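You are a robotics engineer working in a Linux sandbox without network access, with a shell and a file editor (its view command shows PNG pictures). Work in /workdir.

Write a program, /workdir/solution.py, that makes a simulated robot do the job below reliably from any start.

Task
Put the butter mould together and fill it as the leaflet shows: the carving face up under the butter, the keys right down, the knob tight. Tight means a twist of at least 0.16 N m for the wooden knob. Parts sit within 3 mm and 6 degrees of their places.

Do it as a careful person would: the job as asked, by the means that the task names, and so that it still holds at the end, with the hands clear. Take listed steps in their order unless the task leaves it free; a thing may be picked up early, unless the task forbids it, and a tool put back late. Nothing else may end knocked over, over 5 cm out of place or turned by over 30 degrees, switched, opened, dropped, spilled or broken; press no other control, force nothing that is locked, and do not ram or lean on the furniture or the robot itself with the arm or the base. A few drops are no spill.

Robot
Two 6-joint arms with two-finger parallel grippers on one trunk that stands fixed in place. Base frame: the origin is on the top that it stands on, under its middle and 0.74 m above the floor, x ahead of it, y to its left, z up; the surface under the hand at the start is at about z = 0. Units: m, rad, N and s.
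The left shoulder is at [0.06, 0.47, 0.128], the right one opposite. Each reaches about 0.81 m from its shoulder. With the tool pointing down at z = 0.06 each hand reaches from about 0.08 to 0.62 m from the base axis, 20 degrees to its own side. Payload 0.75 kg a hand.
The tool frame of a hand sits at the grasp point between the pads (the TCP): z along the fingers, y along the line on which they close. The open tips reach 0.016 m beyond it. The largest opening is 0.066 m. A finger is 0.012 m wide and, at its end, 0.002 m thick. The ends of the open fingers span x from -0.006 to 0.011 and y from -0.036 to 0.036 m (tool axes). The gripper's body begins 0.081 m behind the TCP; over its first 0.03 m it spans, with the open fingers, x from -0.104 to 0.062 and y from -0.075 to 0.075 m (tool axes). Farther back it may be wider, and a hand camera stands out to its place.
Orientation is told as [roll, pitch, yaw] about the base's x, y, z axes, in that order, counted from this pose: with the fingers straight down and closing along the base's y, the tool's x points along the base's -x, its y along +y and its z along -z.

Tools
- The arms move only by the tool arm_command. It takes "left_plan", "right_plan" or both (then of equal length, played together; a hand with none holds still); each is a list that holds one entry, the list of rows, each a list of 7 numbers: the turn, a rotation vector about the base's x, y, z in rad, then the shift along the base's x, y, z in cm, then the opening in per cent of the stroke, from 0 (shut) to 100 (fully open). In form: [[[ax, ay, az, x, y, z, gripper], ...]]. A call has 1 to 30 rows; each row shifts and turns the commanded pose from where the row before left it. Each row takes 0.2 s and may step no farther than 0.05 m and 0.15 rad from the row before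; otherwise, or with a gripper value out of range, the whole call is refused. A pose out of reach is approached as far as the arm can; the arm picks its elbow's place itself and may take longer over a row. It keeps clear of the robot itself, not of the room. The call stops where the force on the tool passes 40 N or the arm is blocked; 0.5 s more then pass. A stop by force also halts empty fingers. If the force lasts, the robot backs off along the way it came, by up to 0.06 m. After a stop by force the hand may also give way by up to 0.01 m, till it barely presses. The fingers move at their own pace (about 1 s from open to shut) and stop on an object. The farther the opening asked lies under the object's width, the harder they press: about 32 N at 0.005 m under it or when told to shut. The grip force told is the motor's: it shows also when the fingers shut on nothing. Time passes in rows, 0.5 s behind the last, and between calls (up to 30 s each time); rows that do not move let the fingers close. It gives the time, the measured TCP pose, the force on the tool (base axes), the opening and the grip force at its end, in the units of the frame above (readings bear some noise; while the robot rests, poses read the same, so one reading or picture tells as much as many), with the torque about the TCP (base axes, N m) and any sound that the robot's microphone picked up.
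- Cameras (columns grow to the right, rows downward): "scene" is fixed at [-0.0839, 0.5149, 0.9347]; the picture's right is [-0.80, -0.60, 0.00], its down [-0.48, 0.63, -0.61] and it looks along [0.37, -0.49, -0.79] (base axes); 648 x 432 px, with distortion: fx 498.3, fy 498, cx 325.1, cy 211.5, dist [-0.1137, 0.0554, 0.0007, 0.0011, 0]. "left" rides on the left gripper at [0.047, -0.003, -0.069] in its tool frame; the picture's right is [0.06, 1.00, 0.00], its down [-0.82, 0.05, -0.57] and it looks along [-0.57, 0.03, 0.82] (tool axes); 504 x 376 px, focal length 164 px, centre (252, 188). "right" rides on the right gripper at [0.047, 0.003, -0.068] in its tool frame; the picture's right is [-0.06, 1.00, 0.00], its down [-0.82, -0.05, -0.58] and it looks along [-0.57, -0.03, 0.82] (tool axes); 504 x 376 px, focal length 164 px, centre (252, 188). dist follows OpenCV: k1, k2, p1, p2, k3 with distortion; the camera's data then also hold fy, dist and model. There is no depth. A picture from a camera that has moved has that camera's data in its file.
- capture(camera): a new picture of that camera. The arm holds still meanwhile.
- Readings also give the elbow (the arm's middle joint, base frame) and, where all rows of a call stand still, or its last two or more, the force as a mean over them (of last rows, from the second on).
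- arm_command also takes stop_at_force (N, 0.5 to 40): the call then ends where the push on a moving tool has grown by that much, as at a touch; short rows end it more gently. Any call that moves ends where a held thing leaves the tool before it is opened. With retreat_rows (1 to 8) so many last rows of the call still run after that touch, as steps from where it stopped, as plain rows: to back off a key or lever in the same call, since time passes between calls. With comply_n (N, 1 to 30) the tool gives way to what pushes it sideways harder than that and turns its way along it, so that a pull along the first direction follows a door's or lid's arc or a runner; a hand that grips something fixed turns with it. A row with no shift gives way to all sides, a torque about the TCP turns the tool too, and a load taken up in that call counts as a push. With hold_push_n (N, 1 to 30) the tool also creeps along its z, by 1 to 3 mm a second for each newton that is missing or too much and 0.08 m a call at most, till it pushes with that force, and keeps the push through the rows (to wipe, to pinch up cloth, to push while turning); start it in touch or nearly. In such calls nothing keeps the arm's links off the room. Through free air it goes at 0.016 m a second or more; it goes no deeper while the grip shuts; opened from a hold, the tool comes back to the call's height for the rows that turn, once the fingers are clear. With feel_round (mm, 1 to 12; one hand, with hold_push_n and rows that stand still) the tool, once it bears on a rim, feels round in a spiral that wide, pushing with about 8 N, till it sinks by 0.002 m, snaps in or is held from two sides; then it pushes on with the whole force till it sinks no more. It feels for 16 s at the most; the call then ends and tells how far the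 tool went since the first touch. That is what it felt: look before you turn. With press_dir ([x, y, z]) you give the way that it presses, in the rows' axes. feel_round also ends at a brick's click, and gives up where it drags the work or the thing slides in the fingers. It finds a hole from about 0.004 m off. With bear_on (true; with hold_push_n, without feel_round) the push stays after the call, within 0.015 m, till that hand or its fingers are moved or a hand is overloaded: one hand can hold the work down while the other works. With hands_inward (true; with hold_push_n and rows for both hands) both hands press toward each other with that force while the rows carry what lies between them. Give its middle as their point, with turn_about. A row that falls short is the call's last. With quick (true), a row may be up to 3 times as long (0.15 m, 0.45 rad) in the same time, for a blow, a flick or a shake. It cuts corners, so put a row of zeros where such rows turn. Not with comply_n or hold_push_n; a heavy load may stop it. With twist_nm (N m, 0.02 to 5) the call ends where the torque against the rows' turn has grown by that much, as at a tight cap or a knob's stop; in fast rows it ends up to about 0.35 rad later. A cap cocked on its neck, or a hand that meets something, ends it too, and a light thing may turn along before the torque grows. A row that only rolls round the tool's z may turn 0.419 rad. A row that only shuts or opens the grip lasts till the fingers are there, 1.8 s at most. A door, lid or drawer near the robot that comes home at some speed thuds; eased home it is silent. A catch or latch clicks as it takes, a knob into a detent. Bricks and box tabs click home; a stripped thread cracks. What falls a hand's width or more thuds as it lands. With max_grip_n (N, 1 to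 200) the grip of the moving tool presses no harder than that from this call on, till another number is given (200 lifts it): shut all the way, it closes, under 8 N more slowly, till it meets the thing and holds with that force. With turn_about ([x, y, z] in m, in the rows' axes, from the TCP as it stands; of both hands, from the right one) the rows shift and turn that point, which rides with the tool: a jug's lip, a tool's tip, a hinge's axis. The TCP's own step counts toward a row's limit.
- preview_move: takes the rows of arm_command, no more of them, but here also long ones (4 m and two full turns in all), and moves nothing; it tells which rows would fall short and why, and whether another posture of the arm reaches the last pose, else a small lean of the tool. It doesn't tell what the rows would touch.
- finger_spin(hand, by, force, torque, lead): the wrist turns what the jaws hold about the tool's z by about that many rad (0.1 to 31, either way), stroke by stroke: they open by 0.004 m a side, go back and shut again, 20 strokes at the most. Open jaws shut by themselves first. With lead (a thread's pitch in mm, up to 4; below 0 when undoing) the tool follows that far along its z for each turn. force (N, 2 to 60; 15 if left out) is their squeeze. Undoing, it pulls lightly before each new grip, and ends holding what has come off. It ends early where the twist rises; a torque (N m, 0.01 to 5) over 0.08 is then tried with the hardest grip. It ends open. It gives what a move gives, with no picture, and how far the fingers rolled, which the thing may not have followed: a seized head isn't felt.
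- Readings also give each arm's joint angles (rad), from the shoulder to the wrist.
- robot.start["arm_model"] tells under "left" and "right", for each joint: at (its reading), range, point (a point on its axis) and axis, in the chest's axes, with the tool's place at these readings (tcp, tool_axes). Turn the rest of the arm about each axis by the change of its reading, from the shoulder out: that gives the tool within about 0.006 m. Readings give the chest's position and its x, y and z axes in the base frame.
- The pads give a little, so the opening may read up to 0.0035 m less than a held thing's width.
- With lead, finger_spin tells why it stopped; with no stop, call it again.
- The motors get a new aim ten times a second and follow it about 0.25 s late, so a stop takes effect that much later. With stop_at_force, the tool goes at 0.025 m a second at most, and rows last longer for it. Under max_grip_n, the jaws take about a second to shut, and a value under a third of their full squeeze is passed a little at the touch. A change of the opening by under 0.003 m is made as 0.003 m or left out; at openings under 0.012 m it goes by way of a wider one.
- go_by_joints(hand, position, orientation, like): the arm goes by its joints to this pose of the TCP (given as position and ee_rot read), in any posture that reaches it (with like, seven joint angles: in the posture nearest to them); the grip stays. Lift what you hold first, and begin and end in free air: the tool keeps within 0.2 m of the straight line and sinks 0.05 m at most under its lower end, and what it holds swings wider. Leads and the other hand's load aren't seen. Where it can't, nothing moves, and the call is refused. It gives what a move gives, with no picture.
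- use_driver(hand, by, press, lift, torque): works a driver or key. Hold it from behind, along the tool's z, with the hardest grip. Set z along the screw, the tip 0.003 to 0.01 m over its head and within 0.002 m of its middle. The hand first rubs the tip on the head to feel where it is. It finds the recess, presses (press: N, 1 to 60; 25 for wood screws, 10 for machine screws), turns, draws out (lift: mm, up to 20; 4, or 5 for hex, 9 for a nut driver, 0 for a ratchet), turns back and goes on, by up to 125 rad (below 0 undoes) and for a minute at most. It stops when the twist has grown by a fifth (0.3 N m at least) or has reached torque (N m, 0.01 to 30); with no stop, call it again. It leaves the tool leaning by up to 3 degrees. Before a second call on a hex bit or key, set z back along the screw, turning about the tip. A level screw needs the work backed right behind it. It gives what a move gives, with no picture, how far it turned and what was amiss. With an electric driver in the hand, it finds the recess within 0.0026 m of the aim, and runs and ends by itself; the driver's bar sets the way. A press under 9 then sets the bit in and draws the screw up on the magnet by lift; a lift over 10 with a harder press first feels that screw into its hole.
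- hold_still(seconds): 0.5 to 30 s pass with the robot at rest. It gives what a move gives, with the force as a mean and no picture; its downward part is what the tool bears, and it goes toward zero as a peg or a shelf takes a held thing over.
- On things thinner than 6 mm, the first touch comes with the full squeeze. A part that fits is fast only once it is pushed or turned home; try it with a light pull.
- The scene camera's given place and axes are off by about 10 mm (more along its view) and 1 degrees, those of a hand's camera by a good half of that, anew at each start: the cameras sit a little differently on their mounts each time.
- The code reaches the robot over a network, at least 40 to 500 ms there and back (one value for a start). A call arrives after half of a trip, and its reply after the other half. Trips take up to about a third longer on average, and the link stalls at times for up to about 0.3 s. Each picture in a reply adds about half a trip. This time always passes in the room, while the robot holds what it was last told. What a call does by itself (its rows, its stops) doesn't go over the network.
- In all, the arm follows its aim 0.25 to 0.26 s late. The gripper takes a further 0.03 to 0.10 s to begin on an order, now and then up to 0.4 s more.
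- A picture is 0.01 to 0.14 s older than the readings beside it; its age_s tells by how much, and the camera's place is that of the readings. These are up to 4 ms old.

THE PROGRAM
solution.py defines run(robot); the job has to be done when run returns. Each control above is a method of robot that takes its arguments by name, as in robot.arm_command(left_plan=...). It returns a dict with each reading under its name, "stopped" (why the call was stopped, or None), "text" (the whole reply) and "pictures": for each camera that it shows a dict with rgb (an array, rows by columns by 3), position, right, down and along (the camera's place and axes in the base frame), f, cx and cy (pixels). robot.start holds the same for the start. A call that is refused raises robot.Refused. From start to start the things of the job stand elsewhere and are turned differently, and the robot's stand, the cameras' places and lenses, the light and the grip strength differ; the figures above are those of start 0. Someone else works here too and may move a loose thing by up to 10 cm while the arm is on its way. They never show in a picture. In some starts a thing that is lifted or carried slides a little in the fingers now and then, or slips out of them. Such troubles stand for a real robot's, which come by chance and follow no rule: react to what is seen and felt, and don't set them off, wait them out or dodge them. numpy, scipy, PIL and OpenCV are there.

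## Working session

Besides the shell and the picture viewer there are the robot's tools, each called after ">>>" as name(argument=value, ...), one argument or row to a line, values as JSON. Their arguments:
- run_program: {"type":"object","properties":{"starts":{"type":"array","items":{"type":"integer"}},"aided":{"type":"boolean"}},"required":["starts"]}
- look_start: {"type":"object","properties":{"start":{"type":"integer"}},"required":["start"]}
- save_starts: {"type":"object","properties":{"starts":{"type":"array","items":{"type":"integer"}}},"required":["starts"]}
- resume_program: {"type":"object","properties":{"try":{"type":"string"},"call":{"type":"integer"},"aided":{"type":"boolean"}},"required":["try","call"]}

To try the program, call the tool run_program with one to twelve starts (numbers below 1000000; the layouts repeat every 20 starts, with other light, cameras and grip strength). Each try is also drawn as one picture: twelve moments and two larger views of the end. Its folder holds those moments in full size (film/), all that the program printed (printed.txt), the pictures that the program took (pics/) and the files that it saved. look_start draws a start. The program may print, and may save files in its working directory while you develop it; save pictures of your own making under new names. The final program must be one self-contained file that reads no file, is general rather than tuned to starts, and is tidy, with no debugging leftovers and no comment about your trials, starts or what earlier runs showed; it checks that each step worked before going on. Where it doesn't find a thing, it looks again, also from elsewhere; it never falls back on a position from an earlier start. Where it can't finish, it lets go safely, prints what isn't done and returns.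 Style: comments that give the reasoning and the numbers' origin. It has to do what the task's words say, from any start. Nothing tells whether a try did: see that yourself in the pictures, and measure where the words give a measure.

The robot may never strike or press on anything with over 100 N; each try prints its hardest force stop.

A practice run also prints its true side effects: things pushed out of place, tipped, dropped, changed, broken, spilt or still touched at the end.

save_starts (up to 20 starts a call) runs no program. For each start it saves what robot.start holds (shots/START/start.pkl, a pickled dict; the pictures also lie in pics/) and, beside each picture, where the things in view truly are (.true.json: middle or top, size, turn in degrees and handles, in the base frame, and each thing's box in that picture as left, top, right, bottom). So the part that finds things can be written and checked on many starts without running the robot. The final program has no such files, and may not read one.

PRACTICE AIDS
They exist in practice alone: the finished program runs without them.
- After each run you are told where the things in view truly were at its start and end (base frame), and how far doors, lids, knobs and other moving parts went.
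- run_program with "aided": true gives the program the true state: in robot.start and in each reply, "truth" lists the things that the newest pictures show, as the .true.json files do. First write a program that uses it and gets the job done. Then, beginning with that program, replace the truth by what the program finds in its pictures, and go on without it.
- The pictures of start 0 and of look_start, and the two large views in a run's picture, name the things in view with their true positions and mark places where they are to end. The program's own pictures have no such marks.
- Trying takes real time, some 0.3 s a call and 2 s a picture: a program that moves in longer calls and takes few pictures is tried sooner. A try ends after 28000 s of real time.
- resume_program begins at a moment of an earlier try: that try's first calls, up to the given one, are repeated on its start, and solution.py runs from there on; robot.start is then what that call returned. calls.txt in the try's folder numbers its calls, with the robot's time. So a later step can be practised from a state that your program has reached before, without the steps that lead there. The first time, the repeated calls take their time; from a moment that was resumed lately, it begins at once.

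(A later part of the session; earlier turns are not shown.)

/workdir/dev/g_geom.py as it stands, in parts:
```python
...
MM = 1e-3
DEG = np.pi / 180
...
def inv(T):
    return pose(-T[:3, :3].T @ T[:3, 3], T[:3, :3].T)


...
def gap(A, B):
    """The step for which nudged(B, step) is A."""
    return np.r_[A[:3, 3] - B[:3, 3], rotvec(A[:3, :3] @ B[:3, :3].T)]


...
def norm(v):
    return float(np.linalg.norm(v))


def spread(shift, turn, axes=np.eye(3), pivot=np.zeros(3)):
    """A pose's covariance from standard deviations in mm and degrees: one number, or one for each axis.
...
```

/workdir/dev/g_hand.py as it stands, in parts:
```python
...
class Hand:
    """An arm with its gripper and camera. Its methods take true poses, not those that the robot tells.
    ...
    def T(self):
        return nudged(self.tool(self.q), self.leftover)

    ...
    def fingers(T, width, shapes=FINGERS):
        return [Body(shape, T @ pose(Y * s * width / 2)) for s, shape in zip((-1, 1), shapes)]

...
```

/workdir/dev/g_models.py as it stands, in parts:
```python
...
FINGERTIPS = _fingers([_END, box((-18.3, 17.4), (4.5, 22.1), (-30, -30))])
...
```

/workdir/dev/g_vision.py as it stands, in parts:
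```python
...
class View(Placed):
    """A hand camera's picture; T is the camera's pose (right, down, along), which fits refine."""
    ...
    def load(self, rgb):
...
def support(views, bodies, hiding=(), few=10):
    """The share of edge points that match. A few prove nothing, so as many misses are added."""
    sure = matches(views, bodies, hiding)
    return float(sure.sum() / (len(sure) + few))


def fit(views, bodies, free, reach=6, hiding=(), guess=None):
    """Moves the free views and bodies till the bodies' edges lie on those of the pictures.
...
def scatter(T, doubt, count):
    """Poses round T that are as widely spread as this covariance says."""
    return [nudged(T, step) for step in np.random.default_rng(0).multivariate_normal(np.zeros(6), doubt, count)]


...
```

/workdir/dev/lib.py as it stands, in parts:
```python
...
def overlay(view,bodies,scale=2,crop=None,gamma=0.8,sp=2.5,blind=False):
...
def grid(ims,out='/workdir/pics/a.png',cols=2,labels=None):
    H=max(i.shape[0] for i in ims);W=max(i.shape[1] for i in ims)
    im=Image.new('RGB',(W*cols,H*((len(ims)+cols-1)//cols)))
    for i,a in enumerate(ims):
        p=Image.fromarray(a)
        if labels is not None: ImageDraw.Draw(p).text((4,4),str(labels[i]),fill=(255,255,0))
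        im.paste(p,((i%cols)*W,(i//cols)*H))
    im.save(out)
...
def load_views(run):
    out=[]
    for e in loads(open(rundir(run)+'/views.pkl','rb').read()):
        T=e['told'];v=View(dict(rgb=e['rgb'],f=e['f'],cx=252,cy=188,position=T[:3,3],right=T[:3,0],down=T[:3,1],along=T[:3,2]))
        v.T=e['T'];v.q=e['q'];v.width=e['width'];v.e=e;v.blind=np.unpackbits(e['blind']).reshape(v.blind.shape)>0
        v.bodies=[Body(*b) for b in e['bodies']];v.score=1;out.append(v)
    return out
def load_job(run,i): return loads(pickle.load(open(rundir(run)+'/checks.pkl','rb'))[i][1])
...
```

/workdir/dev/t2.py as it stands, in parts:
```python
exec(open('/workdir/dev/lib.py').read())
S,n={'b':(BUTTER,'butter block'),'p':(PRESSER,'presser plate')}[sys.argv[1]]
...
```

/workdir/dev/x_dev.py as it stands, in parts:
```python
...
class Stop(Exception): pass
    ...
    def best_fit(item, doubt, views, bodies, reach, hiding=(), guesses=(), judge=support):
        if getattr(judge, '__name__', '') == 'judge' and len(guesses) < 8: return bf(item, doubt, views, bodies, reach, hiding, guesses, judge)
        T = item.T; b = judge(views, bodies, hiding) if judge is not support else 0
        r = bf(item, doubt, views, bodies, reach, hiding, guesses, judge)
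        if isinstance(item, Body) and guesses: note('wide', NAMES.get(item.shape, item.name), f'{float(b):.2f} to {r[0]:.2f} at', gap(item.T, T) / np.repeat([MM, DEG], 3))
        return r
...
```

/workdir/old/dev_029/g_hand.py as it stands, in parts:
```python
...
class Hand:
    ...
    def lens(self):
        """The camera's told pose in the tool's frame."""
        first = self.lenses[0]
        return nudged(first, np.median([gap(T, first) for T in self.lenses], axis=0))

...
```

```bash
cd /workdir && export OMP_NUM_THREADS=1 OPENBLAS_NUM_THREADS=1 && sed -n 50,64p dev/g_models.py; grep -n "^TIP\|^STROKE" dev/*.py; cat > dev/fm.py <<'EOF'
exec(open('/workdir/dev/lib.py').read())
import glob
ims=[];lab=[]
for r in sorted(glob.glob('/workdir/runs/04[49]_start*')):
    r=r.split('/')[-1];j=load_job(r,1)
    print(r,*[f"{h.side[0]} lens {h.lens[:3,3]/MM} err {h.errors[9:]/np.repeat([MM,DEG],3)}" for h in j.hands])
V=load_views('049_start105')
for i in (12,98,92):
    v=V[i];tool=v.T@inv(v.e['mount']);v.blind[:]=False
    ims.append(overlay(v,Hand.fingers(tool,v.width,FINGERTIPS),2.4,(100,90,400,300),gamma=0.55));lab.append(i)
v=V[3];tool=v.T@inv(v.e['mount']);v.blind[:]=False
ims.append(overlay(v,Hand.fingers(tool,v.width,FINGERTIPS),2.4,(100,90,400,300),gamma=0.55));lab.append(v.e['side'])
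grid(ims,labels=lab)
EOF
python3 dev/fm.py
```

```text
LEAFLET = Shape(slab([(0, 0), (124, 265), (193, 0)], 210))
TRUNK = Body(Shape(turned([(55, 0), (55, 500)], 12)), np.eye(4))  # the robot's own post and its foot


# The gripper, in the tool's axes. The fingers were measured in the hands' pictures, with y counted
# from their gripping faces; they lean inward and touch a thing only with the last few mm.
TIP = np.array([3.2, 0, 16.3]) * MM  # between the middles of the fingers' ends
STROKE = 66 * MM


def _fingers(*pieces):
    return [Shape(*[np.vstack(p) * [1, s, 1] for p in pieces]) for s in (-1, 1)]


_END = box((-1.7, 8.2), (0, 1.55), (16.3, 16.3))
dev/g_models.py:56:TIP = np.array([3.2, 0, 16.3]) * MM  # between the middles of the fingers' ends
dev/g_models.py:57:STROKE = 66 * MM
044_start55 l lens [ 46.34  -3.35 -68.39] err [10.04 -9.64 -1.14 -0.36 -0.34  0.31] r lens [ 47.01   2.37 -67.8 ] err [ 1.63  0.75 -3.55 -0.12  0.17  0.3 ]
044_start57 l lens [ 47.44  -3.27 -68.41] err [ 1.17 -3.04 -2.99  0.55 -0.   -0.1 ] r lens [ 47.38   2.92 -67.84] err [-2.84 -7.02  7.41 -0.07  0.56  0.12]
044_start62 l lens [ 47.09  -2.09 -68.56] err [ 0.94  0.72  3.77 -0.15 -0.19 -0.01] r lens [ 46.66   3.07 -67.78] err [ 2.98  0.4  -2.24 -0.54  0.11  0.47]
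044_start81 l lens [ 47.47  -2.43 -68.51] err [ 3.1   8.12 -5.41 -0.25 -0.23  0.07] r lens [ 46.81   3.04 -67.92] err [ 1.6  -0.63  1.54 -0.24  0.35 -0.06]
044_start83 l lens [ 47.58  -2.59 -68.45] err [ 4.54  0.49 -0.65  0.22 -0.48 -0.02] r lens [ 47.18   3.09 -67.76] err [ 8.87  2.56  0.97  0.09 -0.08  0.03]
044_start84 l lens [ 47.36  -3.5  -68.31] err [-0.61  1.72  2.5   0.    0.04  0.63] r lens [ 47.42   2.69 -67.73] err [ 6.26 -8.75  0.56  0.01  0.08  0.32]
044_start87 l lens [ 46.52  -2.99 -68.42] err [ 2.63  2.62 -4.07  0.45  0.32  0.21] r lens [ 46.97   2.4  -67.91] err [ 0.67  2.09 -1.71  0.13  0.    0.43]
044_start88 l lens [ 46.53  -2.4  -68.47] err [-5.77 -3.54  2.81 -0.34  0.06 -0.02] r lens [ 46.62   2.63 -67.96] err [-0.83 10.74  2.52  0.31  0.42  0.72]
044_start91 l lens [ 47.09  -3.44 -68.41] err [-2.53  2.75  5.33 -0.51 -0.17  0.3 ] r lens [ 47.65   2.73 -67.81] err [-4.44  3.99 -3.61 -0.9   0.14 -0.11]
044_start93 l lens [ 47.63  -3.08 -68.39] err [ 8.48  0.05 -2.24 -0.18 -0.33  0.05] r lens [ 47.25   3.   -67.72] err [ 7.09  0.65 -3.21 -0.37  0.11 -0.59]
049_start105 l lens [ 47.43  -2.4  -68.4 ] err [ 1.03 -4.26  6.12 -0.15 -0.35 -0.06] r lens [ 47.64   3.09 -65.9 ] err [ 0.17  5.11 -3.73  0.06 -0.66  1.15]
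049_start106 l lens [ 47.55  -2.89 -68.36] err [-7.8   2.17 15.44 -0.08  0.6  -0.14] r lens [ 47.19   3.1  -67.81] err [ 5.41  0.93 10.23 -0.12  0.33 -0.33]
049_start110 l lens [ 47.07  -3.4  -68.39] err [ 7.81  0.92 -5.38 -0.29 -1.06 -0.22] r lens [ 47.42   2.47 -67.92] err [ 6.31 -1.95 -4.67  0.02 -0.43 -0.72]
049_start111 l lens [ 47.04  -2.03 -68.51] err [-0.5   5.13  2.68 -0.19  0.83 -0.12] r lens [ 46.52   2.94 -67.73] err [-1.53  6.17  1.15  0.16  0.09  0.37]
049_start112 l lens [ 47.17  -3.34 -68.38] err [-3.56  0.79  9.41 -0.92 -0.16 -0.44] r lens [ 46.25   2.7  -66.08] err [  6.69   5.32 -13.44  -0.33   0.36   0.01]
049_start113 l lens [ 47.    -3.35 -68.33] err [-2.24  2.72  0.27 -0.06 -0.08 -0.  ] r lens [ 47.28   2.64 -68.  ] err [ 4.82 -6.89 -0.04  0.66  0.07  0.27]
049_start114 l lens [ 46.63  -2.27 -68.49] err [ 4.38  4.11 -3.8  -0.7   1.1   0.04] r lens [ 46.8    2.64 -67.8 ] err [-4.65 -2.45 -2.17 -0.23  0.24 -0.06]
049_start115 l lens [ 46.33  -3.4  -68.4 ] err [ 6.08 -0.73 -9.32  0.06 -0.68 -0.07] r lens [ 47.19   2.25 -67.65] err [-5.91 -3.29  5.2   0.71  0.18 -0.38]
```

View /workdir/pics/a.png

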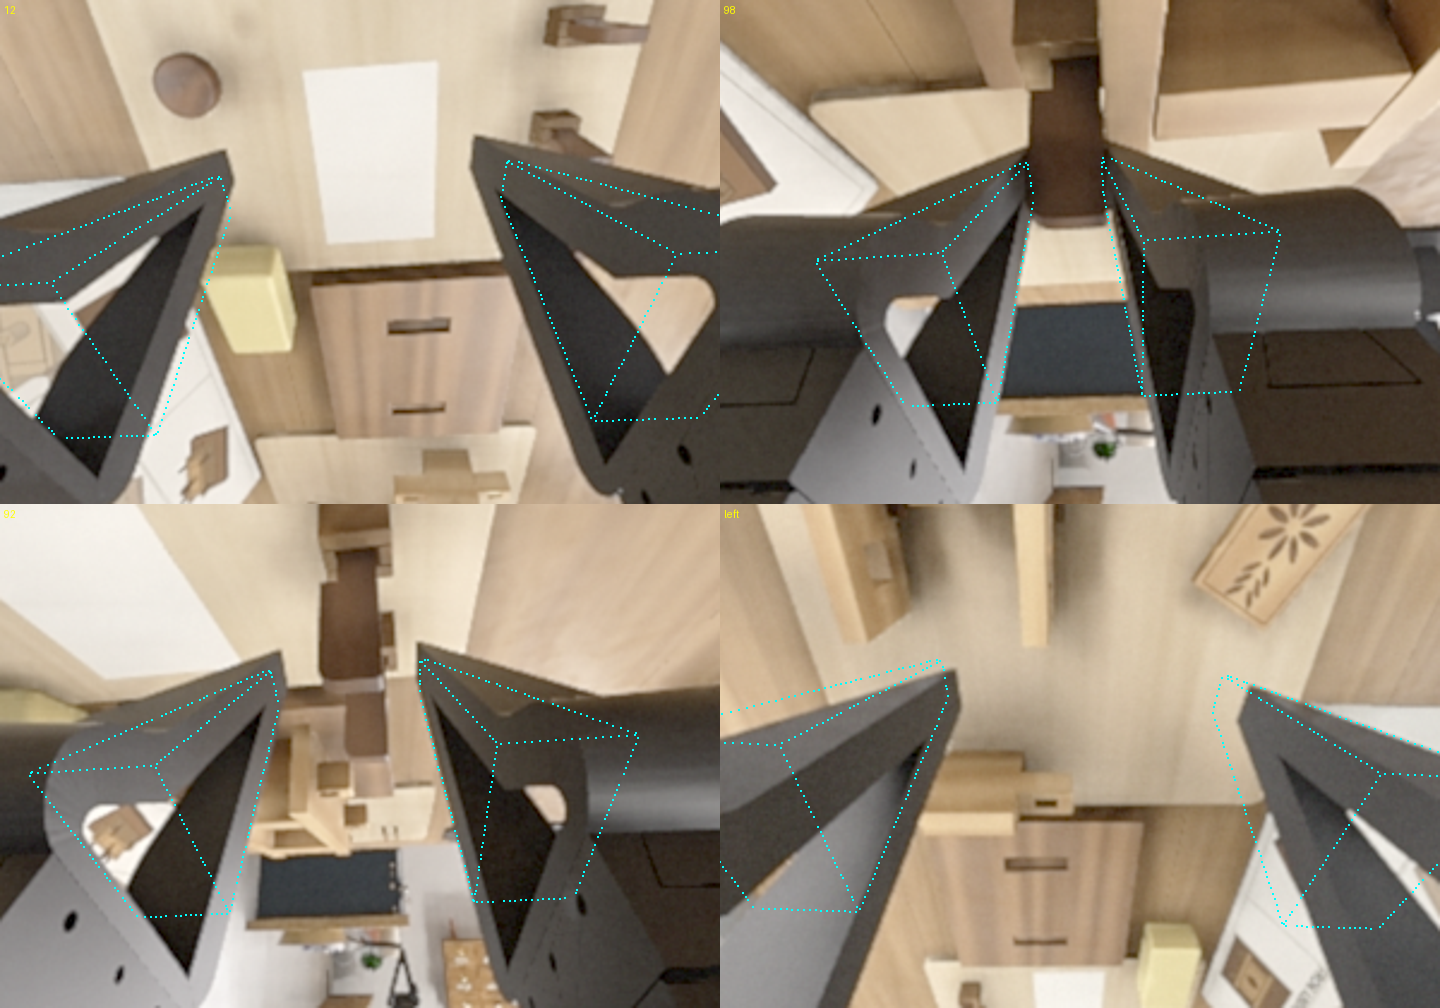

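```bash
cd /workdir && cat dev/g_vision.py | sed -n 1,260p; nproc; ls runs | wc -l
```

```text
# ---------------------------------------------------------------- fitting shapes to pictures

class View(Placed):
    """A hand camera's picture; T is the camera's pose (right, down, along), which fits refine."""

    def __init__(self, picture):
        self.f, self.centre = picture["f"], np.array([picture["cx"], picture["cy"]]) - 0.5
        axes = np.array([picture["right"], picture["down"], picture["along"]]).T
        self.T = self.told = pose(picture["position"], Rotation.from_matrix(axes).as_matrix())
        self.load(np.asarray(picture["rgb"]))

    def load(self, rgb):
        self.rgb, self.size = rgb, np.array(rgb.shape[1::-1])
        self.blind = np.zeros(rgb.shape[:2], bool)  # where the fingers are
        # Wood on wood differs more in hue than in brightness, so the hue counts extra.
        mix = np.array([[1 / 3, 1 / 3, 1 / 3], [0.9, -0.9, 0], [0.45, 0.45, -0.9]], np.float32)
        colour = cv2.GaussianBlur(rgb.astype(np.float32) @ mix.T, (0, 0), 0.7)
        self.gx = cv2.Scharr(colour, cv2.CV_32F, 1, 0) / 32
        self.gy = cv2.Scharr(colour, cv2.CV_32F, 0, 1) / 32

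    def project(self, points):
        local = (points - self.T[:3, 3]) @ self.T[:3, :3]
        depth = np.maximum(local[..., 2:], 1e-4)
        return self.f * local[..., :2] / depth + self.centre, local[..., 2]

    def rays(self, uv):
        return np.c_[(uv - self.centre) / self.f, np.ones(len(uv))] @ self.T[:3, :3].T

    def shows(self, uv, depth):
        inside = (uv > 3) & (uv < self.size - 4)
        inside = inside[..., 0] & inside[..., 1] & (depth > 0.015)
        pixel = np.where(inside[..., None], uv + 0.5, 0).astype(int)
        return inside & ~self.blind[pixel[..., 1], pixel[..., 0]]

    def covered(self, bodies):
        """Which pixels look at one of these bodies, which are close to the camera."""
        v, u = np.mgrid[1:self.size[1]:3, 1:self.size[0]:3]
        eye, rays = self.T[:3, 3], self.rays(np.c_[u.ravel(), v.ravel()])
        hidden = np.any([body.hides(eye, eye + 0.3 * rays) for body in bodies], axis=0)
        hidden = cv2.resize(hidden.reshape(u.shape).astype(np.float32), tuple(self.size)) > 0.3
        return cv2.dilate(hidden.astype(np.uint8), np.ones((3, 3))) > 0

    def contrast(self, uv):
        """A function that tells, for the normals (nx, ny) of edges at these pixels, how clearly they show.

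        That is the colour's slope across the edge, less a part of its slope along it.
        """
        where = uv.astype(np.float32)
        gx, gy = (cv2.remap(g, where, None, cv2.INTER_LINEAR) for g in (self.gx, self.gy))
        xx, xy, yy = (np.einsum("...c,...c", a, b) for a, b in ((gx, gx), (gx, gy), (gy, gy)))
        return lambda nx, ny: np.sqrt(np.maximum((xx - yy) * (nx * nx - ny * ny) + 4 * xy * nx * ny, 0)
                                      / (nx * nx + ny * ny + 1e-12))


class Edges:
    """The edge points of a body that a view shows, about `spacing` pixels apart."""

    def __init__(self, view, body, others=(), spacing=2.5):
        self.view, self.body = view, body
        s, T, eye = body.shape, body.T, view.T[:3, 3]
        to_eye = apply(inv(T), eye) - s.points
        front1, front2 = (s.n1 * to_eye).sum(1) > 0, (s.n2 * to_eye).sum(1) > 0
        index = np.flatnonzero((front1 != front2) | (front1 & s.crease))
        uv, depth = view.project(apply(T, s.points[index]))
        step = view.project(apply(T, s.points[index] + s.steps[index]))[0] - uv
        shown = view.shows(uv, depth)
        length = np.cumsum(np.linalg.norm(step, axis=1) * shown)
        keep = np.flatnonzero(shown & (np.diff(np.floor(length / spacing), prepend=0) > 0))
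        for other in (body, *others):
            if len(keep):
                keep = keep[~other.hides(eye, apply(T, s.points[index[keep]]))]
        self.index, self.uv = index[keep], uv[keep]
        self.local = s.points[self.index]
        self.normal = unit(step[keep] @ np.array([[0.0, 1], [-1, 0]]))
        self.outline = (front1 != front2)[self.index]

    def __len__(self):
        return len(self.index)

    def search(self, reach):
        """Notes up to four places across each edge point where the picture has an edge."""
        offsets = np.arange(-reach - 1, reach + 1.1, 0.5)
        uv = self.uv[:, None] + offsets[:, None] * self.normal[:, None]
        c = self.view.contrast(uv)(self.normal[:, :1], self.normal[:, 1:])
        before, peak, after = c[:, :-2], c[:, 1:-1], c[:, 2:]
        is_peak = (peak > before) & (peak >= after) & self.view.shows(uv[:, 1:-1], np.ones(peak.shape))
        place = offsets[1:-1] + 0.25 * (after - before) / np.maximum(2 * peak - before - after, 1e-6)
        # Grain and noise give slopes of 1 to 2 grey levels a pixel, true edges 4 and more.
        weight = is_peak * peak ** 2 / (peak ** 2 + 4.0 ** 2) * (1 + peak / 20)
        best = np.argsort(-weight, axis=1)[:, :4]
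        self.found, self.weight = (np.take_along_axis(a, best, 1) for a in (place, weight))

    def misses(self, sigma):
        """For each point: how far (px) the picture's edge lies off, and how surely it is that edge."""
        world = apply(self.body.T, self.local)
        uv, depth = self.view.project(world)
        off = self.found - ((uv - self.uv) * self.normal).sum(1)[:, None]
        share = self.weight * np.exp(-0.5 * (off / sigma) ** 2)
        total = share.sum(1) + 1e-9
        # How the point moves along its normal as it is shifted in the base frame.
        lean = -((uv - self.view.centre) * self.normal).sum(1)
        slope = np.c_[self.view.f * self.normal, lean] / depth[:, None] @ self.view.T[:3, :3].T
        return (share * off).sum(1) / total, total / (total + 0.2), slope, world


def evidence(views, bodies, hiding=()):
    """The bodies' edge points in view, and for each how surely the picture has an edge within about a pixel."""
    points, sure = [np.zeros((0, 3))], [np.zeros(0)]
    for view in views:
        for body in bodies:
            edges = Edges(view, body, [o for o in (*bodies, *hiding) if o is not body])
            if len(edges):
                edges.search(2)
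                points.append(apply(body.T, edges.local))
                sure.append(edges.misses(0.8)[1])
    return np.vstack(points), np.concatenate(sure)


def matches(views, bodies, hiding=()):
    return evidence(views, bodies, hiding)[1]


def support(views, bodies, hiding=(), few=10):
    """The share of edge points that match. A few prove nothing, so as many misses are added."""
    sure = matches(views, bodies, hiding)
    return float(sure.sum() / (len(sure) + few))


def fit(views, bodies, free, reach=6, hiding=(), guess=None):
    """Moves the free views and bodies till the bodies' edges lie on those of the pictures.

    free maps each to the covariance of its present pose. reach is how far off (px) the edges may
    lie. guess may map some to another pose to set out from. Returns the new covariances.
    """
    slot = {item: slice(6 * i, 6 * i + 6) for i, item in enumerate(free)}
    start = {item: copy.copy(item) for item in free}
    prior = block_diag(*map(np.linalg.inv, free.values()))
    for item, T in (guess or {}).items():
        item.T = T
    for reach in np.geomspace(max(reach, 2), 2, int(np.log2(max(reach, 2)) + 0.5)):
        seen = [Edges(v, b, [o for o in (*bodies, *hiding) if o is not b], max(2.5, reach / 2))
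                for v in views for b in bodies if v in free or b in free or b.carrier in free]
        seen = [e for e in seen if len(e)]
        for e in seen:
            e.search(reach)
        for sigma in np.geomspace(reach / 2, max(0.5, reach / 5), 4).repeat(2):
            H = prior.copy()
            g = prior @ np.concatenate([gap(start[item].T, item.T) for item in free])
            for e in seen:
                off, sure, slope, world = e.misses(sigma)
                J = np.zeros((len(e), len(prior)))
                for item, sign in ((e.body, 1), (e.body.carrier, 1), (e.view, -1)):
                    if item in slot:
                        J[:, slot[item]] = sign * np.c_[slope, np.cross(world - item.T[:3, 3], slope)]
                # Neighbouring points share their errors, so each counts as twice as noisy.
                weighted = J.T * (sure / (2 * sigma) ** 2)
                H += weighted @ J
                g += weighted @ off
            step = np.linalg.solve(H, g)
            for item in free:
                item.T = nudged(item.T, step[slot[item]])
    covariance = np.linalg.inv(H)
    return {item: covariance[slot[item], slot[item]] for item in free}


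def best_fit(item, doubt, views, bodies, reach, hiding=(), guesses=(), judge=support):
    """Fits one view or body from its present pose and from each guess. Returns its score and covariance."""
    start, tries = item.T, []
    for T in (start, *guesses):
        item.T = start
        after = fit(views, bodies, {item: doubt}, reach, hiding, {item: T})[item]
        tries.append((judge(views, bodies, hiding), item.T, after))
    score, item.T, after = max(tries, key=first)
    return score, after


def scatter(T, doubt, count):
    """Poses round T that are as widely spread as this covariance says."""
    return [nudged(T, step) for step in np.random.default_rng(0).multivariate_normal(np.zeros(6), doubt, count)]


def likely_poses(shape, views, centre, radius, rest, yaws, count, known=()):
    """The best poses of a shape within radius of centre, by how its level rims match edges.

    They differ from the pose rest by a level shift and a yaw. The pictures are laid onto the level of
    each rim, where only things of that height line up in all. The places of known bodies are left out.
    """
    cell, turns = 2 * MM, 12
    points, steps = apply(rest, shape.points), shape.steps @ rest[:3, :3].T
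    is_rim = (np.abs(shape.n1 @ rest[2, :3]) > 0.6) != (np.abs(shape.n2 @ rest[2, :3]) > 0.6)
    is_mark = (shape.n1 == shape.n2).all(1)
    rim = np.flatnonzero((is_rim | is_mark) & (np.abs(steps[:, 2]) < 1e-6))
    rim = rim[::max(1, len(rim) // 150)]
    margin = int(np.linalg.norm(points[:, :2], axis=1).max() / cell) + 2
    inner = int(radius / cell)
    axis = np.arange(-inner - margin, inner + margin + 1) * cell
    evidence = {}
    for level in np.unique(points[rim, 2].round(4)):
        ground = np.dstack(np.broadcast_arrays(centre[0] + axis[:, None], centre[1] + axis, level))
        total, weight = np.full((turns, *ground.shape[:2]), 0.1, np.float32), 1.0
        for view in views:
            uv, depth = view.project(ground)
            shown = cv2.erode(view.shows(uv, depth).astype(np.uint8), np.ones((5, 5)))
            along_x, along_y = ((view.project(ground + d * MM)[0] - uv).astype(np.float32) for d in (X, Y))
            weight, contrast = weight + shown, view.contrast(uv)
            for k, angle in enumerate(np.arange(turns) * np.pi / turns):
                way = float(np.cos(angle)) * along_x + float(np.sin(angle)) * along_y
                c = contrast(way[..., 1], -way[..., 0])
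                total[k] += cv2.dilate(c ** 2 / (c ** 2 + 6.0 ** 2), np.ones((3, 3))) * shown
        # Clutter has edges of all directions, so those that stand out from the others count most.
        evidence[level] = ((total - 0.5 * total.mean(0)) / weight).astype(np.float32)
    scores = np.zeros((len(yaws), 2 * inner + 1, 2 * inner + 1), np.float32)
    for score, yaw in zip(scores, yaws):
        for point, step in zip(apply(pose(yaw=yaw), points[rim]), steps[rim]):
            k = round((np.arctan2(step[1], step[0]) + yaw) * turns / np.pi) % turns
            i, j = margin + np.round(point[:2] / cell).astype(int)
            score += evidence[point[2].round(4)][k, i:i + len(score), j:j + len(score)]
    places = ground[margin:-margin, margin:-margin] * [1, 1, 0]
    for body in known:
        depth = body.depth(places.reshape(-1, 3) + Z * (points[:, 2].min() + 16 * MM))
        scores[:, depth.reshape(scores.shape[1:]) > -5 * MM] = -np.inf
    poses = []
    for _ in range(count):
        k, i, j = np.unravel_index(scores.argmax(), scores.shape)
        poses.append(pose(places[i, j], yaw=yaws[k]) @ rest)
        scores[:, max(i - 5, 0):i + 6, max(j - 5, 0):j + 6] = -np.inf
    return poses
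2
168
```

```bash
cd /workdir && export OMP_NUM_THREADS=1 OPENBLAS_NUM_THREADS=1 && cat runs/049_start105/pics/008_left.json | head -c 600; cat > dev/fm1.py <<'EOF'
exec(open('/workdir/dev/lib.py').read())
import glob,json
out={}
j=load_job('044_start62',1);lens={h.side:h.lens for h in j.hands}
for r in sorted(glob.glob('/workdir/runs/0[2-4]*_start*'),reverse=True):
    s=int(r.split('start')[-1])
    for side in ('left','right'):
        if (s,side) in out: continue
        fs=sorted(f for f in glob.glob(r+f'/pics/0[0-4]?_{side}.png') if 0<int(f.split('/')[-1][:3])<=46)[-9:]
        if len(fs)<9: continue
        c=json.load(open(fs[0][:-3]+'json'))
        out[s,side]=dict(rgb=np.array([np.array(Image.open(f).convert('RGB')) for f in fs]),cam=c,lens=lens[side])
print(len(out),sorted({k[0] for k in out}))
for k,v in out.items():
    g=np.sort(v['rgb'].mean(3),axis=0);v['grey']=g[-2].astype(np.float32);v['spread']=(g[-2]-g[1]).astype(np.float32);v['one']=v['rgb'][4];del v['rgb']
pickle.dump(out,open('/workdir/dev/mounts.pkl','wb'))
EOF
python3 dev/fm1.py
```

```text
{"position": [0.2613, 0.1114, 0.2751], "right": [-0.0606, 0.9376, -0.3426], "down": [0.8174, 0.2437, 0.5221], "along": [0.5729, -0.2484, -0.7811], "f": 163.5, "cx": 252.0, "cy": 188.0, "age_s": 0.047}87 [0, 1, 2, 3, 4, 5, 6, 7, 8, 9, 10, 11, 12, 13, 14, 15, 16, 17, 18, 19, 21, 22, 23, 24, 25, 26, 27, 28, 29, 30, 31, 32, 33, 34, 35, 36, 37, 38, 40, 41, 42, 43, 44, 45, 46, 47, 48, 49, 50, 51, 52, 53, 54, 55, 56, 57, 58, 59, 61, 62, 70, 72, 76, 79, 81, 83, 84, 87, 88, 91, 93, 100, 101, 102, 103, 104, 105, 106, 107, 108, 109, 110, 111, 112, 113, 114, 115]
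```

```bash
cd /workdir && export OMP_NUM_THREADS=1 OPENBLAS_NUM_THREADS=1 && sed -i "s|fs=sorted(f for f in glob.glob(r+f'/pics/0\[0-4\]?_{side}.png') if 0<int(f.split('/')\[-1\]\[:3\])<=46)\[-9:\]|fs=sorted(f for f in glob.glob(r+f'/pics/0[0-5]?_{side}.png') if 0<int(f.split('/')[-1][:3])<=54)[:9]|" dev/fm1.py && python3 dev/fm1.py | cut -c1-20; cat > dev/fm2.py <<'EOF'
exec(open('/workdir/dev/lib.py').read())
import time
D=pickle.load(open('/workdir/dev/mounts.pkl','rb'))
def mk(d):
    c=d['cam'];v=View(dict(c,rgb=d['one']));v.T=d['lens'];return v
tips=Hand.fingers(np.eye(4),0.066,FINGERTIPS)
def old(d,n=24,doubt=spread(8,0.8)):
    view=mk(d);grey=np.dstack([d['grey']]*3);lens=d['lens']
    view.load(grey.clip(70,110))
    s1=best_fit(view,doubt,[view],tips,32,guesses=scatter(view.T,doubt,n))[0]
    view.load(grey.clip(0,110))
    rough,view.T=view.T,lens
    fit([view],tips,{view:doubt},3,guess={view:rough})
    return s1,support([view],tips),view.T
def loc(d,T): return np.r_[(T[:3,3]-d['lens'][:3,3])@d['lens'][:3,:3]/MM,gap(T,d['lens'])[3:]/DEG]
if __name__=='__main__':
    R={}
    keys=sorted(D)[int(sys.argv[1])::2]
    for k in keys:
        R[k]=old(D[k]),old(D[k],120,spread(12,0.8))
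    pickle.dump(R,open(f'/workdir/dev/fm2_{sys.argv[1]}.pkl','wb'))
EOF
time (python3 dev/fm2.py 0 & python3 dev/fm2.py 1; wait)
```

```text
87 [0, 1, 2, 3, 4, 5
real	2m50.400s
user	5m31.643s
sys	0m0.951s
```

```bash
cd /workdir && export OMP_NUM_THREADS=1 OPENBLAS_NUM_THREADS=1 && ls runs/049_start105/pics | grep png | sort -n | head -30 | tr '\n' ' '; cat > dev/fm3.py <<'EOF'
exec(open('/workdir/dev/fm2.py').read().split("if __name__")[0])
R={**pickle.load(open('/workdir/dev/fm2_0.pkl','rb')),**pickle.load(open('/workdir/dev/fm2_1.pkl','rb'))}
for k in sorted(R):
    a,b=R[k];d=D[k];g=norm(gap(a[2],b[2])[:3])/MM
    if g>1 or a[1]<0.6: print(k,f'{a[0]:.2f} {a[1]:.2f}',loc(d,a[2]),f'| {b[0]:.2f} {b[1]:.2f}',loc(d,b[2]))
L=np.array([loc(D[k],R[k][1][2]) for k in R]);print(L.mean(0),L.std(0),np.abs(L).max(0));print(np.sort([R[k][1][1] for k in R]))
EOF
python3 dev/fm3.py
```

```text
000_left.png 000_right.png 000_scene.png 008_left.png 010_left.png 013_left.png 015_left.png 018_left.png 020_left.png 023_left.png 026_left.png 029_left.png 032_left.png 036_right.png 039_right.png 041_right.png 044_right.png 046_right.png 049_right.png 052_right.png 055_right.png 057_right.png 062_left.png 065_left.png 069_left.png 072_left.png 074_left.png 076_left.png 085_left.png 089_left.png (0, 'left') 0.38 0.49 [ 4.36 -3.31 -0.38  0.64  0.23 -0.64] | 0.38 0.49 [ 4.33 -3.31 -0.37  0.63  0.23 -0.65]
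(1, 'left') 0.38 0.50 [-3.86 -5.83  6.   -0.18  0.68 -0.15] | 0.38 0.50 [-3.86 -5.82  5.99 -0.18  0.69 -0.15]
(2, 'left') 0.38 0.48 [ 2.63 -7.63  1.71  0.21  0.22 -0.47] | 0.38 0.48 [ 2.63 -7.64  1.71  0.21  0.21 -0.47]
(3, 'left') 0.38 0.50 [-7.97  0.14 10.47  0.33  0.57  0.27] | 0.38 0.50 [-8.    0.13 10.49  0.31  0.56  0.26]
(4, 'left') 0.38 0.51 [-7.93 -3.01  7.51  0.56 -0.22  0.32] | 0.38 0.51 [-7.93 -3.02  7.52  0.56 -0.22  0.32]
(5, 'left') 0.38 0.52 [ 5.11 -2.54  6.11  0.01 -0.53 -0.21] | 0.38 0.52 [ 5.12 -2.53  6.11  0.01 -0.53 -0.2 ]
(6, 'left') 0.37 0.48 [-2.06 -8.35  2.57  0.06  0.36 -0.2 ] | 0.37 0.48 [-2.05 -8.35  2.57  0.06  0.37 -0.19]
(7, 'left') 0.40 0.51 [ 4.34  6.54  9.55  0.17  0.24 -0.41] | 0.40 0.51 [ 4.36  6.55  9.55  0.18  0.24 -0.4 ]
(8, 'left') 0.37 0.49 [-0.35  1.36  2.54  0.1  -0.03 -0.23] | 0.37 0.49 [-0.35  1.36  2.54  0.1  -0.04 -0.23]
(9, 'left') 0.38 0.52 [ 3.45  6.72  8.01  0.02 -0.04  0.37] | 0.38 0.52 [ 3.45  6.72  8.01  0.02 -0.04  0.37]
(10, 'left') 0.38 0.50 [-0.74  2.44 -2.82 -0.67 -0.55  0.3 ] | 0.38 0.50 [-0.77  2.44 -2.8  -0.69 -0.54  0.29]
(11, 'left') 0.38 0.51 [-1.2   0.62 -1.17 -0.12  0.08  0.4 ] | 0.38 0.51 [-1.17  0.62 -1.18 -0.11  0.07  0.41]
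(12, 'left') 0.38 0.50 [-5.93 -0.61 -6.55 -0.24  0.41 -0.36] | 0.38 0.50 [-5.94 -0.61 -6.54 -0.25  0.41 -0.37]
(13, 'left') 0.37 0.48 [-0.48 -3.77 -1.18  0.01  0.27 -0.31] | 0.37 0.48 [-0.49 -3.78 -1.17 -0.01  0.26 -0.32]
(14, 'left') 0.38 0.53 [-6.99  1.99 12.96 -0.17 -0.49  0.04] | 0.38 0.53 [-7.    1.99 12.96 -0.18 -0.48  0.04]
(15, 'left') 0.37 0.52 [ 1.96 -2.2  11.48 -1.09 -0.27  0.37] | 0.37 0.52 [ 1.97 -2.19 11.47 -1.08 -0.27  0.37]
(16, 'left') 0.37 0.48 [-2.69  1.36  4.14 -0.01  0.03  0.29] | 0.37 0.48 [-2.71  1.35  4.15 -0.02  0.02  0.28]
(17, 'left') 0.38 0.48 [-0.34 -5.13  4.79  0.14 -0.3   0.03] | 0.38 0.47 [-0.33 -5.13  4.79  0.14 -0.3   0.03]
(18, 'left') 0.37 0.47 [-3.85  2.78  1.2  -0.29  0.42 -0.27] | 0.38 0.47 [-3.85  2.78  1.19 -0.29  0.42 -0.28]
(19, 'left') 0.39 0.49 [-0.15 -3.44 -8.71 -1.   -0.49  0.4 ] | 0.39 0.49 [-0.14 -3.46 -8.71 -1.   -0.51  0.4 ]
(21, 'left') 0.37 0.49 [ 0.19 -4.7   3.78  0.04  0.14 -0.63] | 0.38 0.49 [ 0.18 -4.7   3.78  0.03  0.15 -0.63]
(22, 'left') 0.38 0.52 [-3.6   4.63  4.65  0.38 -0.62  0.11] | 0.38 0.52 [-3.62  4.63  4.65  0.37 -0.63  0.1 ]
(23, 'left') 0.38 0.50 [ 1.12 -2.6   1.35 -0.13  0.09 -0.67] | 0.38 0.50 [ 1.13 -2.59  1.35 -0.12  0.09 -0.67]
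(24, 'left') 0.38 0.51 [-4.71  0.28 -6.66 -0.26  0.07 -0.29] | 0.38 0.51 [-4.74  0.29 -6.67 -0.27  0.07 -0.3 ]
(25, 'left') 0.38 0.50 [-2.86 -5.3  -2.83  0.25 -0.3   0.25] | 0.38 0.50 [-2.85 -5.3  -2.83  0.25 -0.29  0.25]
(26, 'left') 0.38 0.52 [ 3.34  0.81 -4.53 -0.15 -0.1  -0.2 ] | 0.38 0.52 [ 3.35  0.82 -4.61 -0.14 -0.11 -0.2 ]
(27, 'left') 0.38 0.50 [-0.07  0.19  5.14  0.44  0.16  0.59] | 0.38 0.50 [-0.07  0.2   5.12  0.45  0.16  0.59]
(28, 'left') 0.38 0.52 [ 6.51 -2.35  4.77 -0.05  0.32  0.04] | 0.38 0.52 [ 6.51 -2.36  4.81 -0.04  0.33  0.04]
(29, 'left') 0.37 0.48 [ 0.65 -0.25  3.59  0.5   0.47  0.67] | 0.37 0.48 [ 0.62 -0.27  3.59  0.48  0.46  0.66]
(30, 'left') 0.38 0.50 [-3.54 -0.71 -3.54  0.28  0.1  -0.52] | 0.38 0.50 [-3.54 -0.72 -3.54  0.29  0.1  -0.52]
(31, 'left') 0.38 0.49 [ -4.31  -3.65 -10.93  -0.48   0.57  -0.29] | 0.38 0.48 [ -4.35  -3.66 -10.91  -0.5    0.57  -0.3 ]
(32, 'left') 0.38 0.51 [ 6.87  1.59 -7.57  0.15 -0.27  0.21] | 0.38 0.51 [ 6.89  1.59 -7.6   0.16 -0.28  0.21]
(33, 'left') 0.38 0.49 [ -4.44   1.14 -12.77   0.28   0.12   0.1 ] | 0.38 0.49 [ -4.48   1.12 -12.79   0.26   0.1    0.08]
(34, 'left') 0.37 0.48 [-2.83 -4.69  5.35 -0.69 -0.52 -0.05] | 0.37 0.48 [-2.82 -4.69  5.36 -0.68 -0.5  -0.04]
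(35, 'left') 0.38 0.52 [ -2.19   3.3  -10.78   0.34  -0.32   0.1 ] | 0.38 0.52 [ -2.22   3.34 -10.85   0.33  -0.31   0.09]
(36, 'left') 0.38 0.51 [-4.55 -3.86  9.24  0.04 -0.1  -0.41] | 0.38 0.51 [-4.56 -3.86  9.25  0.03 -0.11 -0.41]
(37, 'left') 0.38 0.45 [ 1.32 -5.99 -8.06 -0.41  0.01  0.33] | 0.38 0.45 [ 1.33 -5.98 -8.06 -0.4   0.01  0.33]
(38, 'left') 0.38 0.50 [ 3.16  3.91  2.85 -0.19 -0.24 -0.02] | 0.38 0.50 [ 3.25  3.86  2.86 -0.14 -0.29  0.01]
(40, 'left') 0.38 0.49 [-2.09 -4.2   0.49  0.37  0.23  0.1 ] | 0.38 0.49 [-2.08 -4.2   0.47  0.38  0.23  0.11]
(41, 'left') 0.37 0.49 [ 0.05 -1.93  2.54 -0.11  0.02  0.15] | 0.37 0.49 [ 0.06 -1.92  2.54 -0.11  0.02  0.16]
(42, 'left') 0.38 0.49 [ 2.71 -0.15 -3.38  0.49 -0.09  0.18] | 0.38 0.49 [ 2.71 -0.13 -3.4   0.47 -0.07  0.19]
(43, 'left') 0.38 0.50 [-4.19 -1.22 -9.2  -0.1  -0.09  0.42] | 0.38 0.50 [-4.18 -1.21 -9.2  -0.1  -0.08  0.42]
(44, 'left') 0.37 0.51 [ 2.05  2.84  0.37 -0.29  0.13  0.79] | 0.38 0.51 [ 2.03  2.91  0.3  -0.28  0.17  0.77]
(45, 'left') 0.38 0.52 [-4.21 -4.16  7.66  0.27  0.12  0.33] | 0.38 0.52 [-4.22 -4.16  7.67  0.27  0.13  0.33]
(46, 'left') 0.38 0.50 [ 6.51 -0.59  5.11  0.14 -0.17 -0.03] | 0.38 0.49 [ 6.53 -0.59  5.12  0.15 -0.17 -0.03]
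(47, 'left') 0.38 0.52 [ 2.29 -1.37 -1.22  0.54  0.39  0.26] | 0.38 0.52 [ 2.25 -1.33 -1.23  0.51  0.42  0.24]
(48, 'left') 0.40 0.50 [-0.86  0.45  3.37  0.27  0.03  0.09] | 0.40 0.50 [-0.86  0.46  3.36  0.27  0.03  0.09]
(49, 'left') 0.38 0.53 [-0.66 -2.14  4.95 -0.48 -0.3  -0.34] | 0.38 0.53 [-0.71 -2.16  4.96 -0.51 -0.31 -0.36]
(50, 'left') 0.37 0.49 [-0.17 -3.98  7.65  0.17 -0.    0.05] | 0.37 0.49 [-0.17 -3.99  7.65  0.17 -0.02  0.05]
(51, 'left') 0.37 0.49 [-1.22  0.75  8.21  0.52  0.65 -0.51] | 0.37 0.49 [-1.2   0.75  8.22  0.54  0.64 -0.5 ]
(52, 'left') 0.38 0.50 [-0.08 -1.37 -9.59  0.09 -0.19  0.07] | 0.38 0.50 [-0.13 -1.36 -9.58  0.06 -0.19  0.05]
(53, 'left') 0.38 0.47 [ 0.39 -5.3  -4.65  0.27 -0.07 -0.14] | 0.38 0.47 [ 0.39 -5.3  -4.65  0.27 -0.07 -0.14]
(54, 'left') 0.38 0.47 [ 2.02 -4.15 -2.82 -0.16  0.88 -0.16] | 0.38 0.47 [ 2.02 -4.15 -2.82 -0.15  0.88 -0.16]
(55, 'left') 0.38 0.46 [-9.66 -7.22 -6.34 -0.46 -0.23  0.29] | 0.39 0.47 [-9.71 -7.26 -6.33 -0.49 -0.26  0.27]
(56, 'left') 0.38 0.51 [ 1.51  1.51  0.27 -0.08 -0.07 -0.58] | 0.38 0.51 [ 1.53  1.48  0.27 -0.07 -0.1  -0.58]
(57, 'left') 0.38 0.47 [-3.4   1.18 -2.89  0.7   0.05 -0.05] | 0.38 0.47 [-3.38  1.17 -2.89  0.7   0.04 -0.04]
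(58, 'left') 0.38 0.46 [ 4.73 -4.42 11.48 -0.42 -0.12 -0.63] | 0.38 0.46 [ 4.74 -4.42 11.47 -0.41 -0.12 -0.62]
(59, 'left') 0.38 0.51 [-2.45  0.47  5.28 -0.41  0.5  -0.24] | 0.38 0.51 [-2.47  0.46  5.26 -0.43  0.48 -0.24]
(61, 'left') 0.38 0.51 [-4.28  3.15  7.54  0.17  0.55 -0.27] | 0.38 0.51 [-4.3   3.16  7.55  0.16  0.56 -0.28]
(62, 'left') 0.37 0.47 [ 0.14 -2.21  3.1  -0.05 -0.17  0.02] | 0.37 0.47 [ 0.14 -2.22  3.1  -0.06 -0.17  0.02]
(70, 'left') 0.38 0.48 [-3.41 -3.32 -1.5  -0.    0.65 -0.12] | 0.38 0.48 [-3.42 -3.32 -1.5  -0.01  0.66 -0.12]
(72, 'left') 0.38 0.51 [-4.7   2.71  1.21  0.06  0.37 -0.16] | 0.38 0.51 [-4.69  2.71  1.21  0.07  0.38 -0.16]
(76, 'left') 0.37 0.49 [-0.27  1.41  2.11 -0.41  0.53  0.68] | 0.37 0.49 [-0.27  1.41  2.11 -0.41  0.53  0.68]
(79, 'left') 0.38 0.50 [ -3.99  -0.94 -10.96  -0.27   0.14  -0.32] | 0.38 0.50 [ -4.02  -0.89 -10.98  -0.28   0.17  -0.33]
(81, 'left') 0.38 0.50 [ 7.39  1.53 -5.69 -0.26 -0.15  0.03] | 0.38 0.51 [ 7.44  1.54 -5.71 -0.23 -0.14  0.04]
(83, 'left') 0.37 0.51 [ 0.14 -2.75 -2.98  0.3  -0.5   0.04] | 0.38 0.51 [ 0.14 -2.75 -2.99  0.29 -0.5   0.04]
(84, 'left') 0.38 0.50 [ 1.04 -0.52  2.61  0.01 -0.05  0.64] | 0.38 0.50 [ 1.03 -0.52  2.61  0.01 -0.05  0.64]
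(87, 'left') 0.38 0.51 [ 2.    0.62 -4.47  0.39  0.2   0.23] | 0.38 0.51 [ 2.01  0.63 -4.47  0.4   0.2   0.23]
(88, 'left') 0.38 0.51 [-4.19  3.31  5.74 -0.2  -0.01  0.08] | 0.38 0.51 [-4.19  3.31  5.74 -0.2  -0.01  0.08]
(91, 'left') 0.38 0.51 [ 1.86 -0.66  6.23 -0.4  -0.22  0.35] | 0.38 0.51 [ 1.88 -0.65  6.22 -0.38 -0.22  0.36]
(93, 'left') 0.38 0.47 [-0.3  -5.17 -6.56 -0.2  -0.33 -0.02] | 0.38 0.47 [-0.28 -5.17 -6.57 -0.19 -0.34 -0.02]
(100, 'left') 0.38 0.50 [-5.23 -3.86 -0.   -0.14  0.46 -0.07] | 0.38 0.50 [-5.21 -3.86  0.   -0.13  0.46 -0.06]
(101, 'left') 0.37 0.50 [-0.49  0.41  9.19  0.09  0.33 -0.48] | 0.37 0.50 [-0.52  0.42  9.2   0.08  0.35 -0.49]
(102, 'left') 0.38 0.49 [ 2.86  3.13 -1.34  0.09  0.17  0.42] | 0.38 0.49 [ 2.85  3.1  -1.32  0.08  0.15  0.41]
(103, 'left') 0.38 0.51 [-3.59 -2.25  3.79 -0.21  0.73  0.22] | 0.38 0.51 [-3.6  -2.25  3.79 -0.22  0.73  0.21]
(104, 'left') 0.38 0.51 [ 1.57  2.97  1.07  0.06 -0.08 -0.06] | 0.38 0.51 [ 1.57  2.98  1.08  0.05 -0.07 -0.06]
(105, 'left') 0.38 0.51 [-4.67 -3.91  4.96  0.03 -0.12  0.03] | 0.38 0.51 [-4.68 -3.89  4.96  0.02 -0.11  0.03]
(106, 'left') 0.39 0.54 [ 0.91 -1.94 17.5  -0.04  0.48 -0.16] | 0.39 0.54 [ 0.9  -1.95 17.5  -0.04  0.48 -0.16]
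(107, 'left') 0.38 0.50 [-2.37 -3.02 -5.84 -0.39  0.01 -0.57] | 0.38 0.50 [-2.37 -3.02 -5.85 -0.39  0.   -0.57]
(108, 'left') 0.38 0.51 [-0.38  3.12 -0.98  0.18 -0.17 -0.44] | 0.38 0.51 [-0.39  3.13 -0.98  0.18 -0.17 -0.45]
(109, 'left') 0.37 0.50 [-0.92 -1.    3.87  0.08 -0.53 -0.74] | 0.37 0.50 [-0.92 -1.    3.87  0.09 -0.53 -0.73]
(110, 'left') 0.38 0.49 [ 0.78 -2.66 -8.09 -0.13 -0.91 -0.07] | 0.38 0.49 [ 0.76 -2.64 -8.07 -0.13 -0.9  -0.08]
(111, 'left') 0.37 0.49 [ 4.26 -0.2   3.14 -0.15  0.98 -0.11] | 0.38 0.49 [ 4.25 -0.21  3.14 -0.16  0.98 -0.11]
(112, 'left') 0.37 0.51 [-0.01 -2.18  9.82 -0.77 -0.3  -0.33] | 0.37 0.51 [ 0.02 -2.19  9.81 -0.76 -0.31 -0.32]
(113, 'left') 0.37 0.49 [ 1.84  2.34  2.18  0.02 -0.05  0.01] | 0.37 0.49 [ 1.85  2.34  2.19  0.02 -0.05  0.01]
(114, 'left') 0.38 0.48 [ 3.55 -0.8  -5.05 -0.74  0.9   0.02] | 0.38 0.48 [ 3.57 -0.78 -5.08 -0.73  0.91  0.03]
(115, 'left') 0.38 0.50 [ -1.13   0.88 -10.76   0.07  -0.65   0.07] | 0.38 0.50 [ -1.12   0.87 -10.75   0.07  -0.65   0.07]
[-0.59 -1.    0.9  -0.03  0.05 -0.03] [3.5  3.12 6.35 0.35 0.38 0.34] [ 9.71  8.35 17.5   1.08  0.98  0.77]
[0.45 0.46 0.47 0.47 0.47 0.47 0.47 0.47 0.47 0.47 0.48 0.48 0.48 0.48 0.48 0.48 0.48 0.48 0.48 0.49 0.49 0.49 0.49 0.49 0.49 0.49 0.49 0.49 0.49 0.49 0.49 0.49 0.49 0.49 0.49 0.5  0.5  0.5  0.5
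 0.5  0.5  0.5  0.5  0.5  0.5  0.5  0.5  0.5  0.5  0.5  0.5  0.5  0.5  0.5  0.51 0.51 0.51 0.51 0.51 0.51 0.51 0.51 0.51 0.51 0.51 0.51 0.51 0.51 0.51 0.51 0.51 0.51 0.51 0.51 0.51 0.52 0.52 0.52
 0.52 0.52 0.52 0.52 0.52 0.52 0.53 0.53 0.54]
```

```bash
cd /workdir && export OMP_NUM_THREADS=1 OPENBLAS_NUM_THREADS=1 && sed -i "s|0\[0-5\]?_|0[0-6]?_|; s|<=54)|<=64)|" dev/fm1.py && python3 dev/fm1.py | cut -c1-20; sed -i "s/keys=sorted(D)\[/keys=sorted(k for k in D if k[1]=='right')[/" dev/fm2.py; for i in 0 1; do cp dev/fm2_$i.pkl dev/fm2_l$i.pkl; done; (python3 dev/fm2.py 0 & python3 dev/fm2.py 1; wait); sed -i 's/a\[1\]<0.6/a[1]<0.45 or a[0]<0.36/; s/;print(np.sort.*$//' dev/fm3.py; python3 dev/fm3.py
```

```text
174 [0, 1, 2, 3, 4, 
(11, 'right') 0.39 0.54 [-0.83  2.27 18.   -0.13 -0.25  0.85] | 0.48 0.59 [ -0.68 -13.18  32.38   0.02  -0.38   1.17]
(49, 'right') 0.38 0.52 [-1.83  4.55 11.11 -0.41 -0.16  0.54] | 0.38 0.42 [ -3.35 -17.87  32.66  -0.61  -0.32  -0.3 ]
[ 0.12 -0.62  0.29  0.04  0.1   0.13] [3.76 4.11 8.27 0.38 0.29 0.35] [10.15 17.87 32.66  0.85  0.82  1.17]
```

```bash
cd /workdir && export OMP_NUM_THREADS=1 OPENBLAS_NUM_THREADS=1 && cat > dev/fm4.py <<'EOF'
exec(open('/workdir/dev/fm2.py').read().split("if __name__")[0])
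R={**pickle.load(open('/workdir/dev/fm2_0.pkl','rb')),**pickle.load(open('/workdir/dev/fm2_1.pkl','rb'))}
ims=[];lab=[]
for k in [(105,'right'),(112,'right'),(11,'right'),(106,'right')]:
    a,b=R[k];d=D[k];print(k,f'{a[0]:.2f} {a[1]:.2f}',loc(d,a[2]),f'| {b[0]:.2f} {b[1]:.2f}',loc(d,b[2]))
    v=mk(d);v.rgb=np.dstack([d['grey']]*3).astype(np.uint8);v.T=a[2]
    ims.append(overlay(v,tips,1.7,(0,100,504,376),gamma=0.6));lab.append(k)
grid(ims,labels=lab)
j=load_job('049_start105',1);h=j.right;print(loc(D[105,'right'],h.mount), loc(D[105,'right'],h.lens), np.sqrt(np.diag(h.doubt))[9:]/np.repeat([MM,DEG],3))
for r in ('049_start112','049_start106'):
  j=load_job(r,1);h=j.right;print(loc(D[105,'right'],h.mount), loc(D[105,'right'],h.lens))
EOF
python3 dev/fm4.py
```

```text
(105, 'right') 0.38 0.50 [  3.61   6.   -11.6    0.12  -0.55  -0.03] | 0.38 0.50 [  3.63   5.95 -11.6    0.13  -0.59  -0.02]
(112, 'right') 0.38 0.48 [  4.35   2.15 -12.5   -0.42   0.4    0.07] | 0.38 0.48 [  4.37   2.16 -12.54  -0.41   0.39   0.07]
(11, 'right') 0.39 0.54 [-0.83  2.27 18.   -0.13 -0.25  0.85] | 0.48 0.59 [ -0.68 -13.18  32.38   0.02  -0.38   1.17]
(106, 'right') 0.38 0.46 [  0.05 -10.3    5.47  -0.19   0.36  -0.35] | 0.38 0.46 [  0.05 -10.3    5.48  -0.19   0.35  -0.35]
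[ 5.05 -0.12 -2.35  0.05 -0.73  1.19] [-0.04 -1.88  0.97 -0.01 -0.08  0.04] [0.24 0.28 0.41 0.06 0.06 0.18]
[  4.57   1.37 -13.39  -0.35   0.26   0.03] [-0.35 -0.62  1.64 -0.02 -0.1   0.02]
[  0.6  -10.76   4.91  -0.03   0.3   -0.31] [-0.   -0.42 -0.33  0.09 -0.02  0.02]
```

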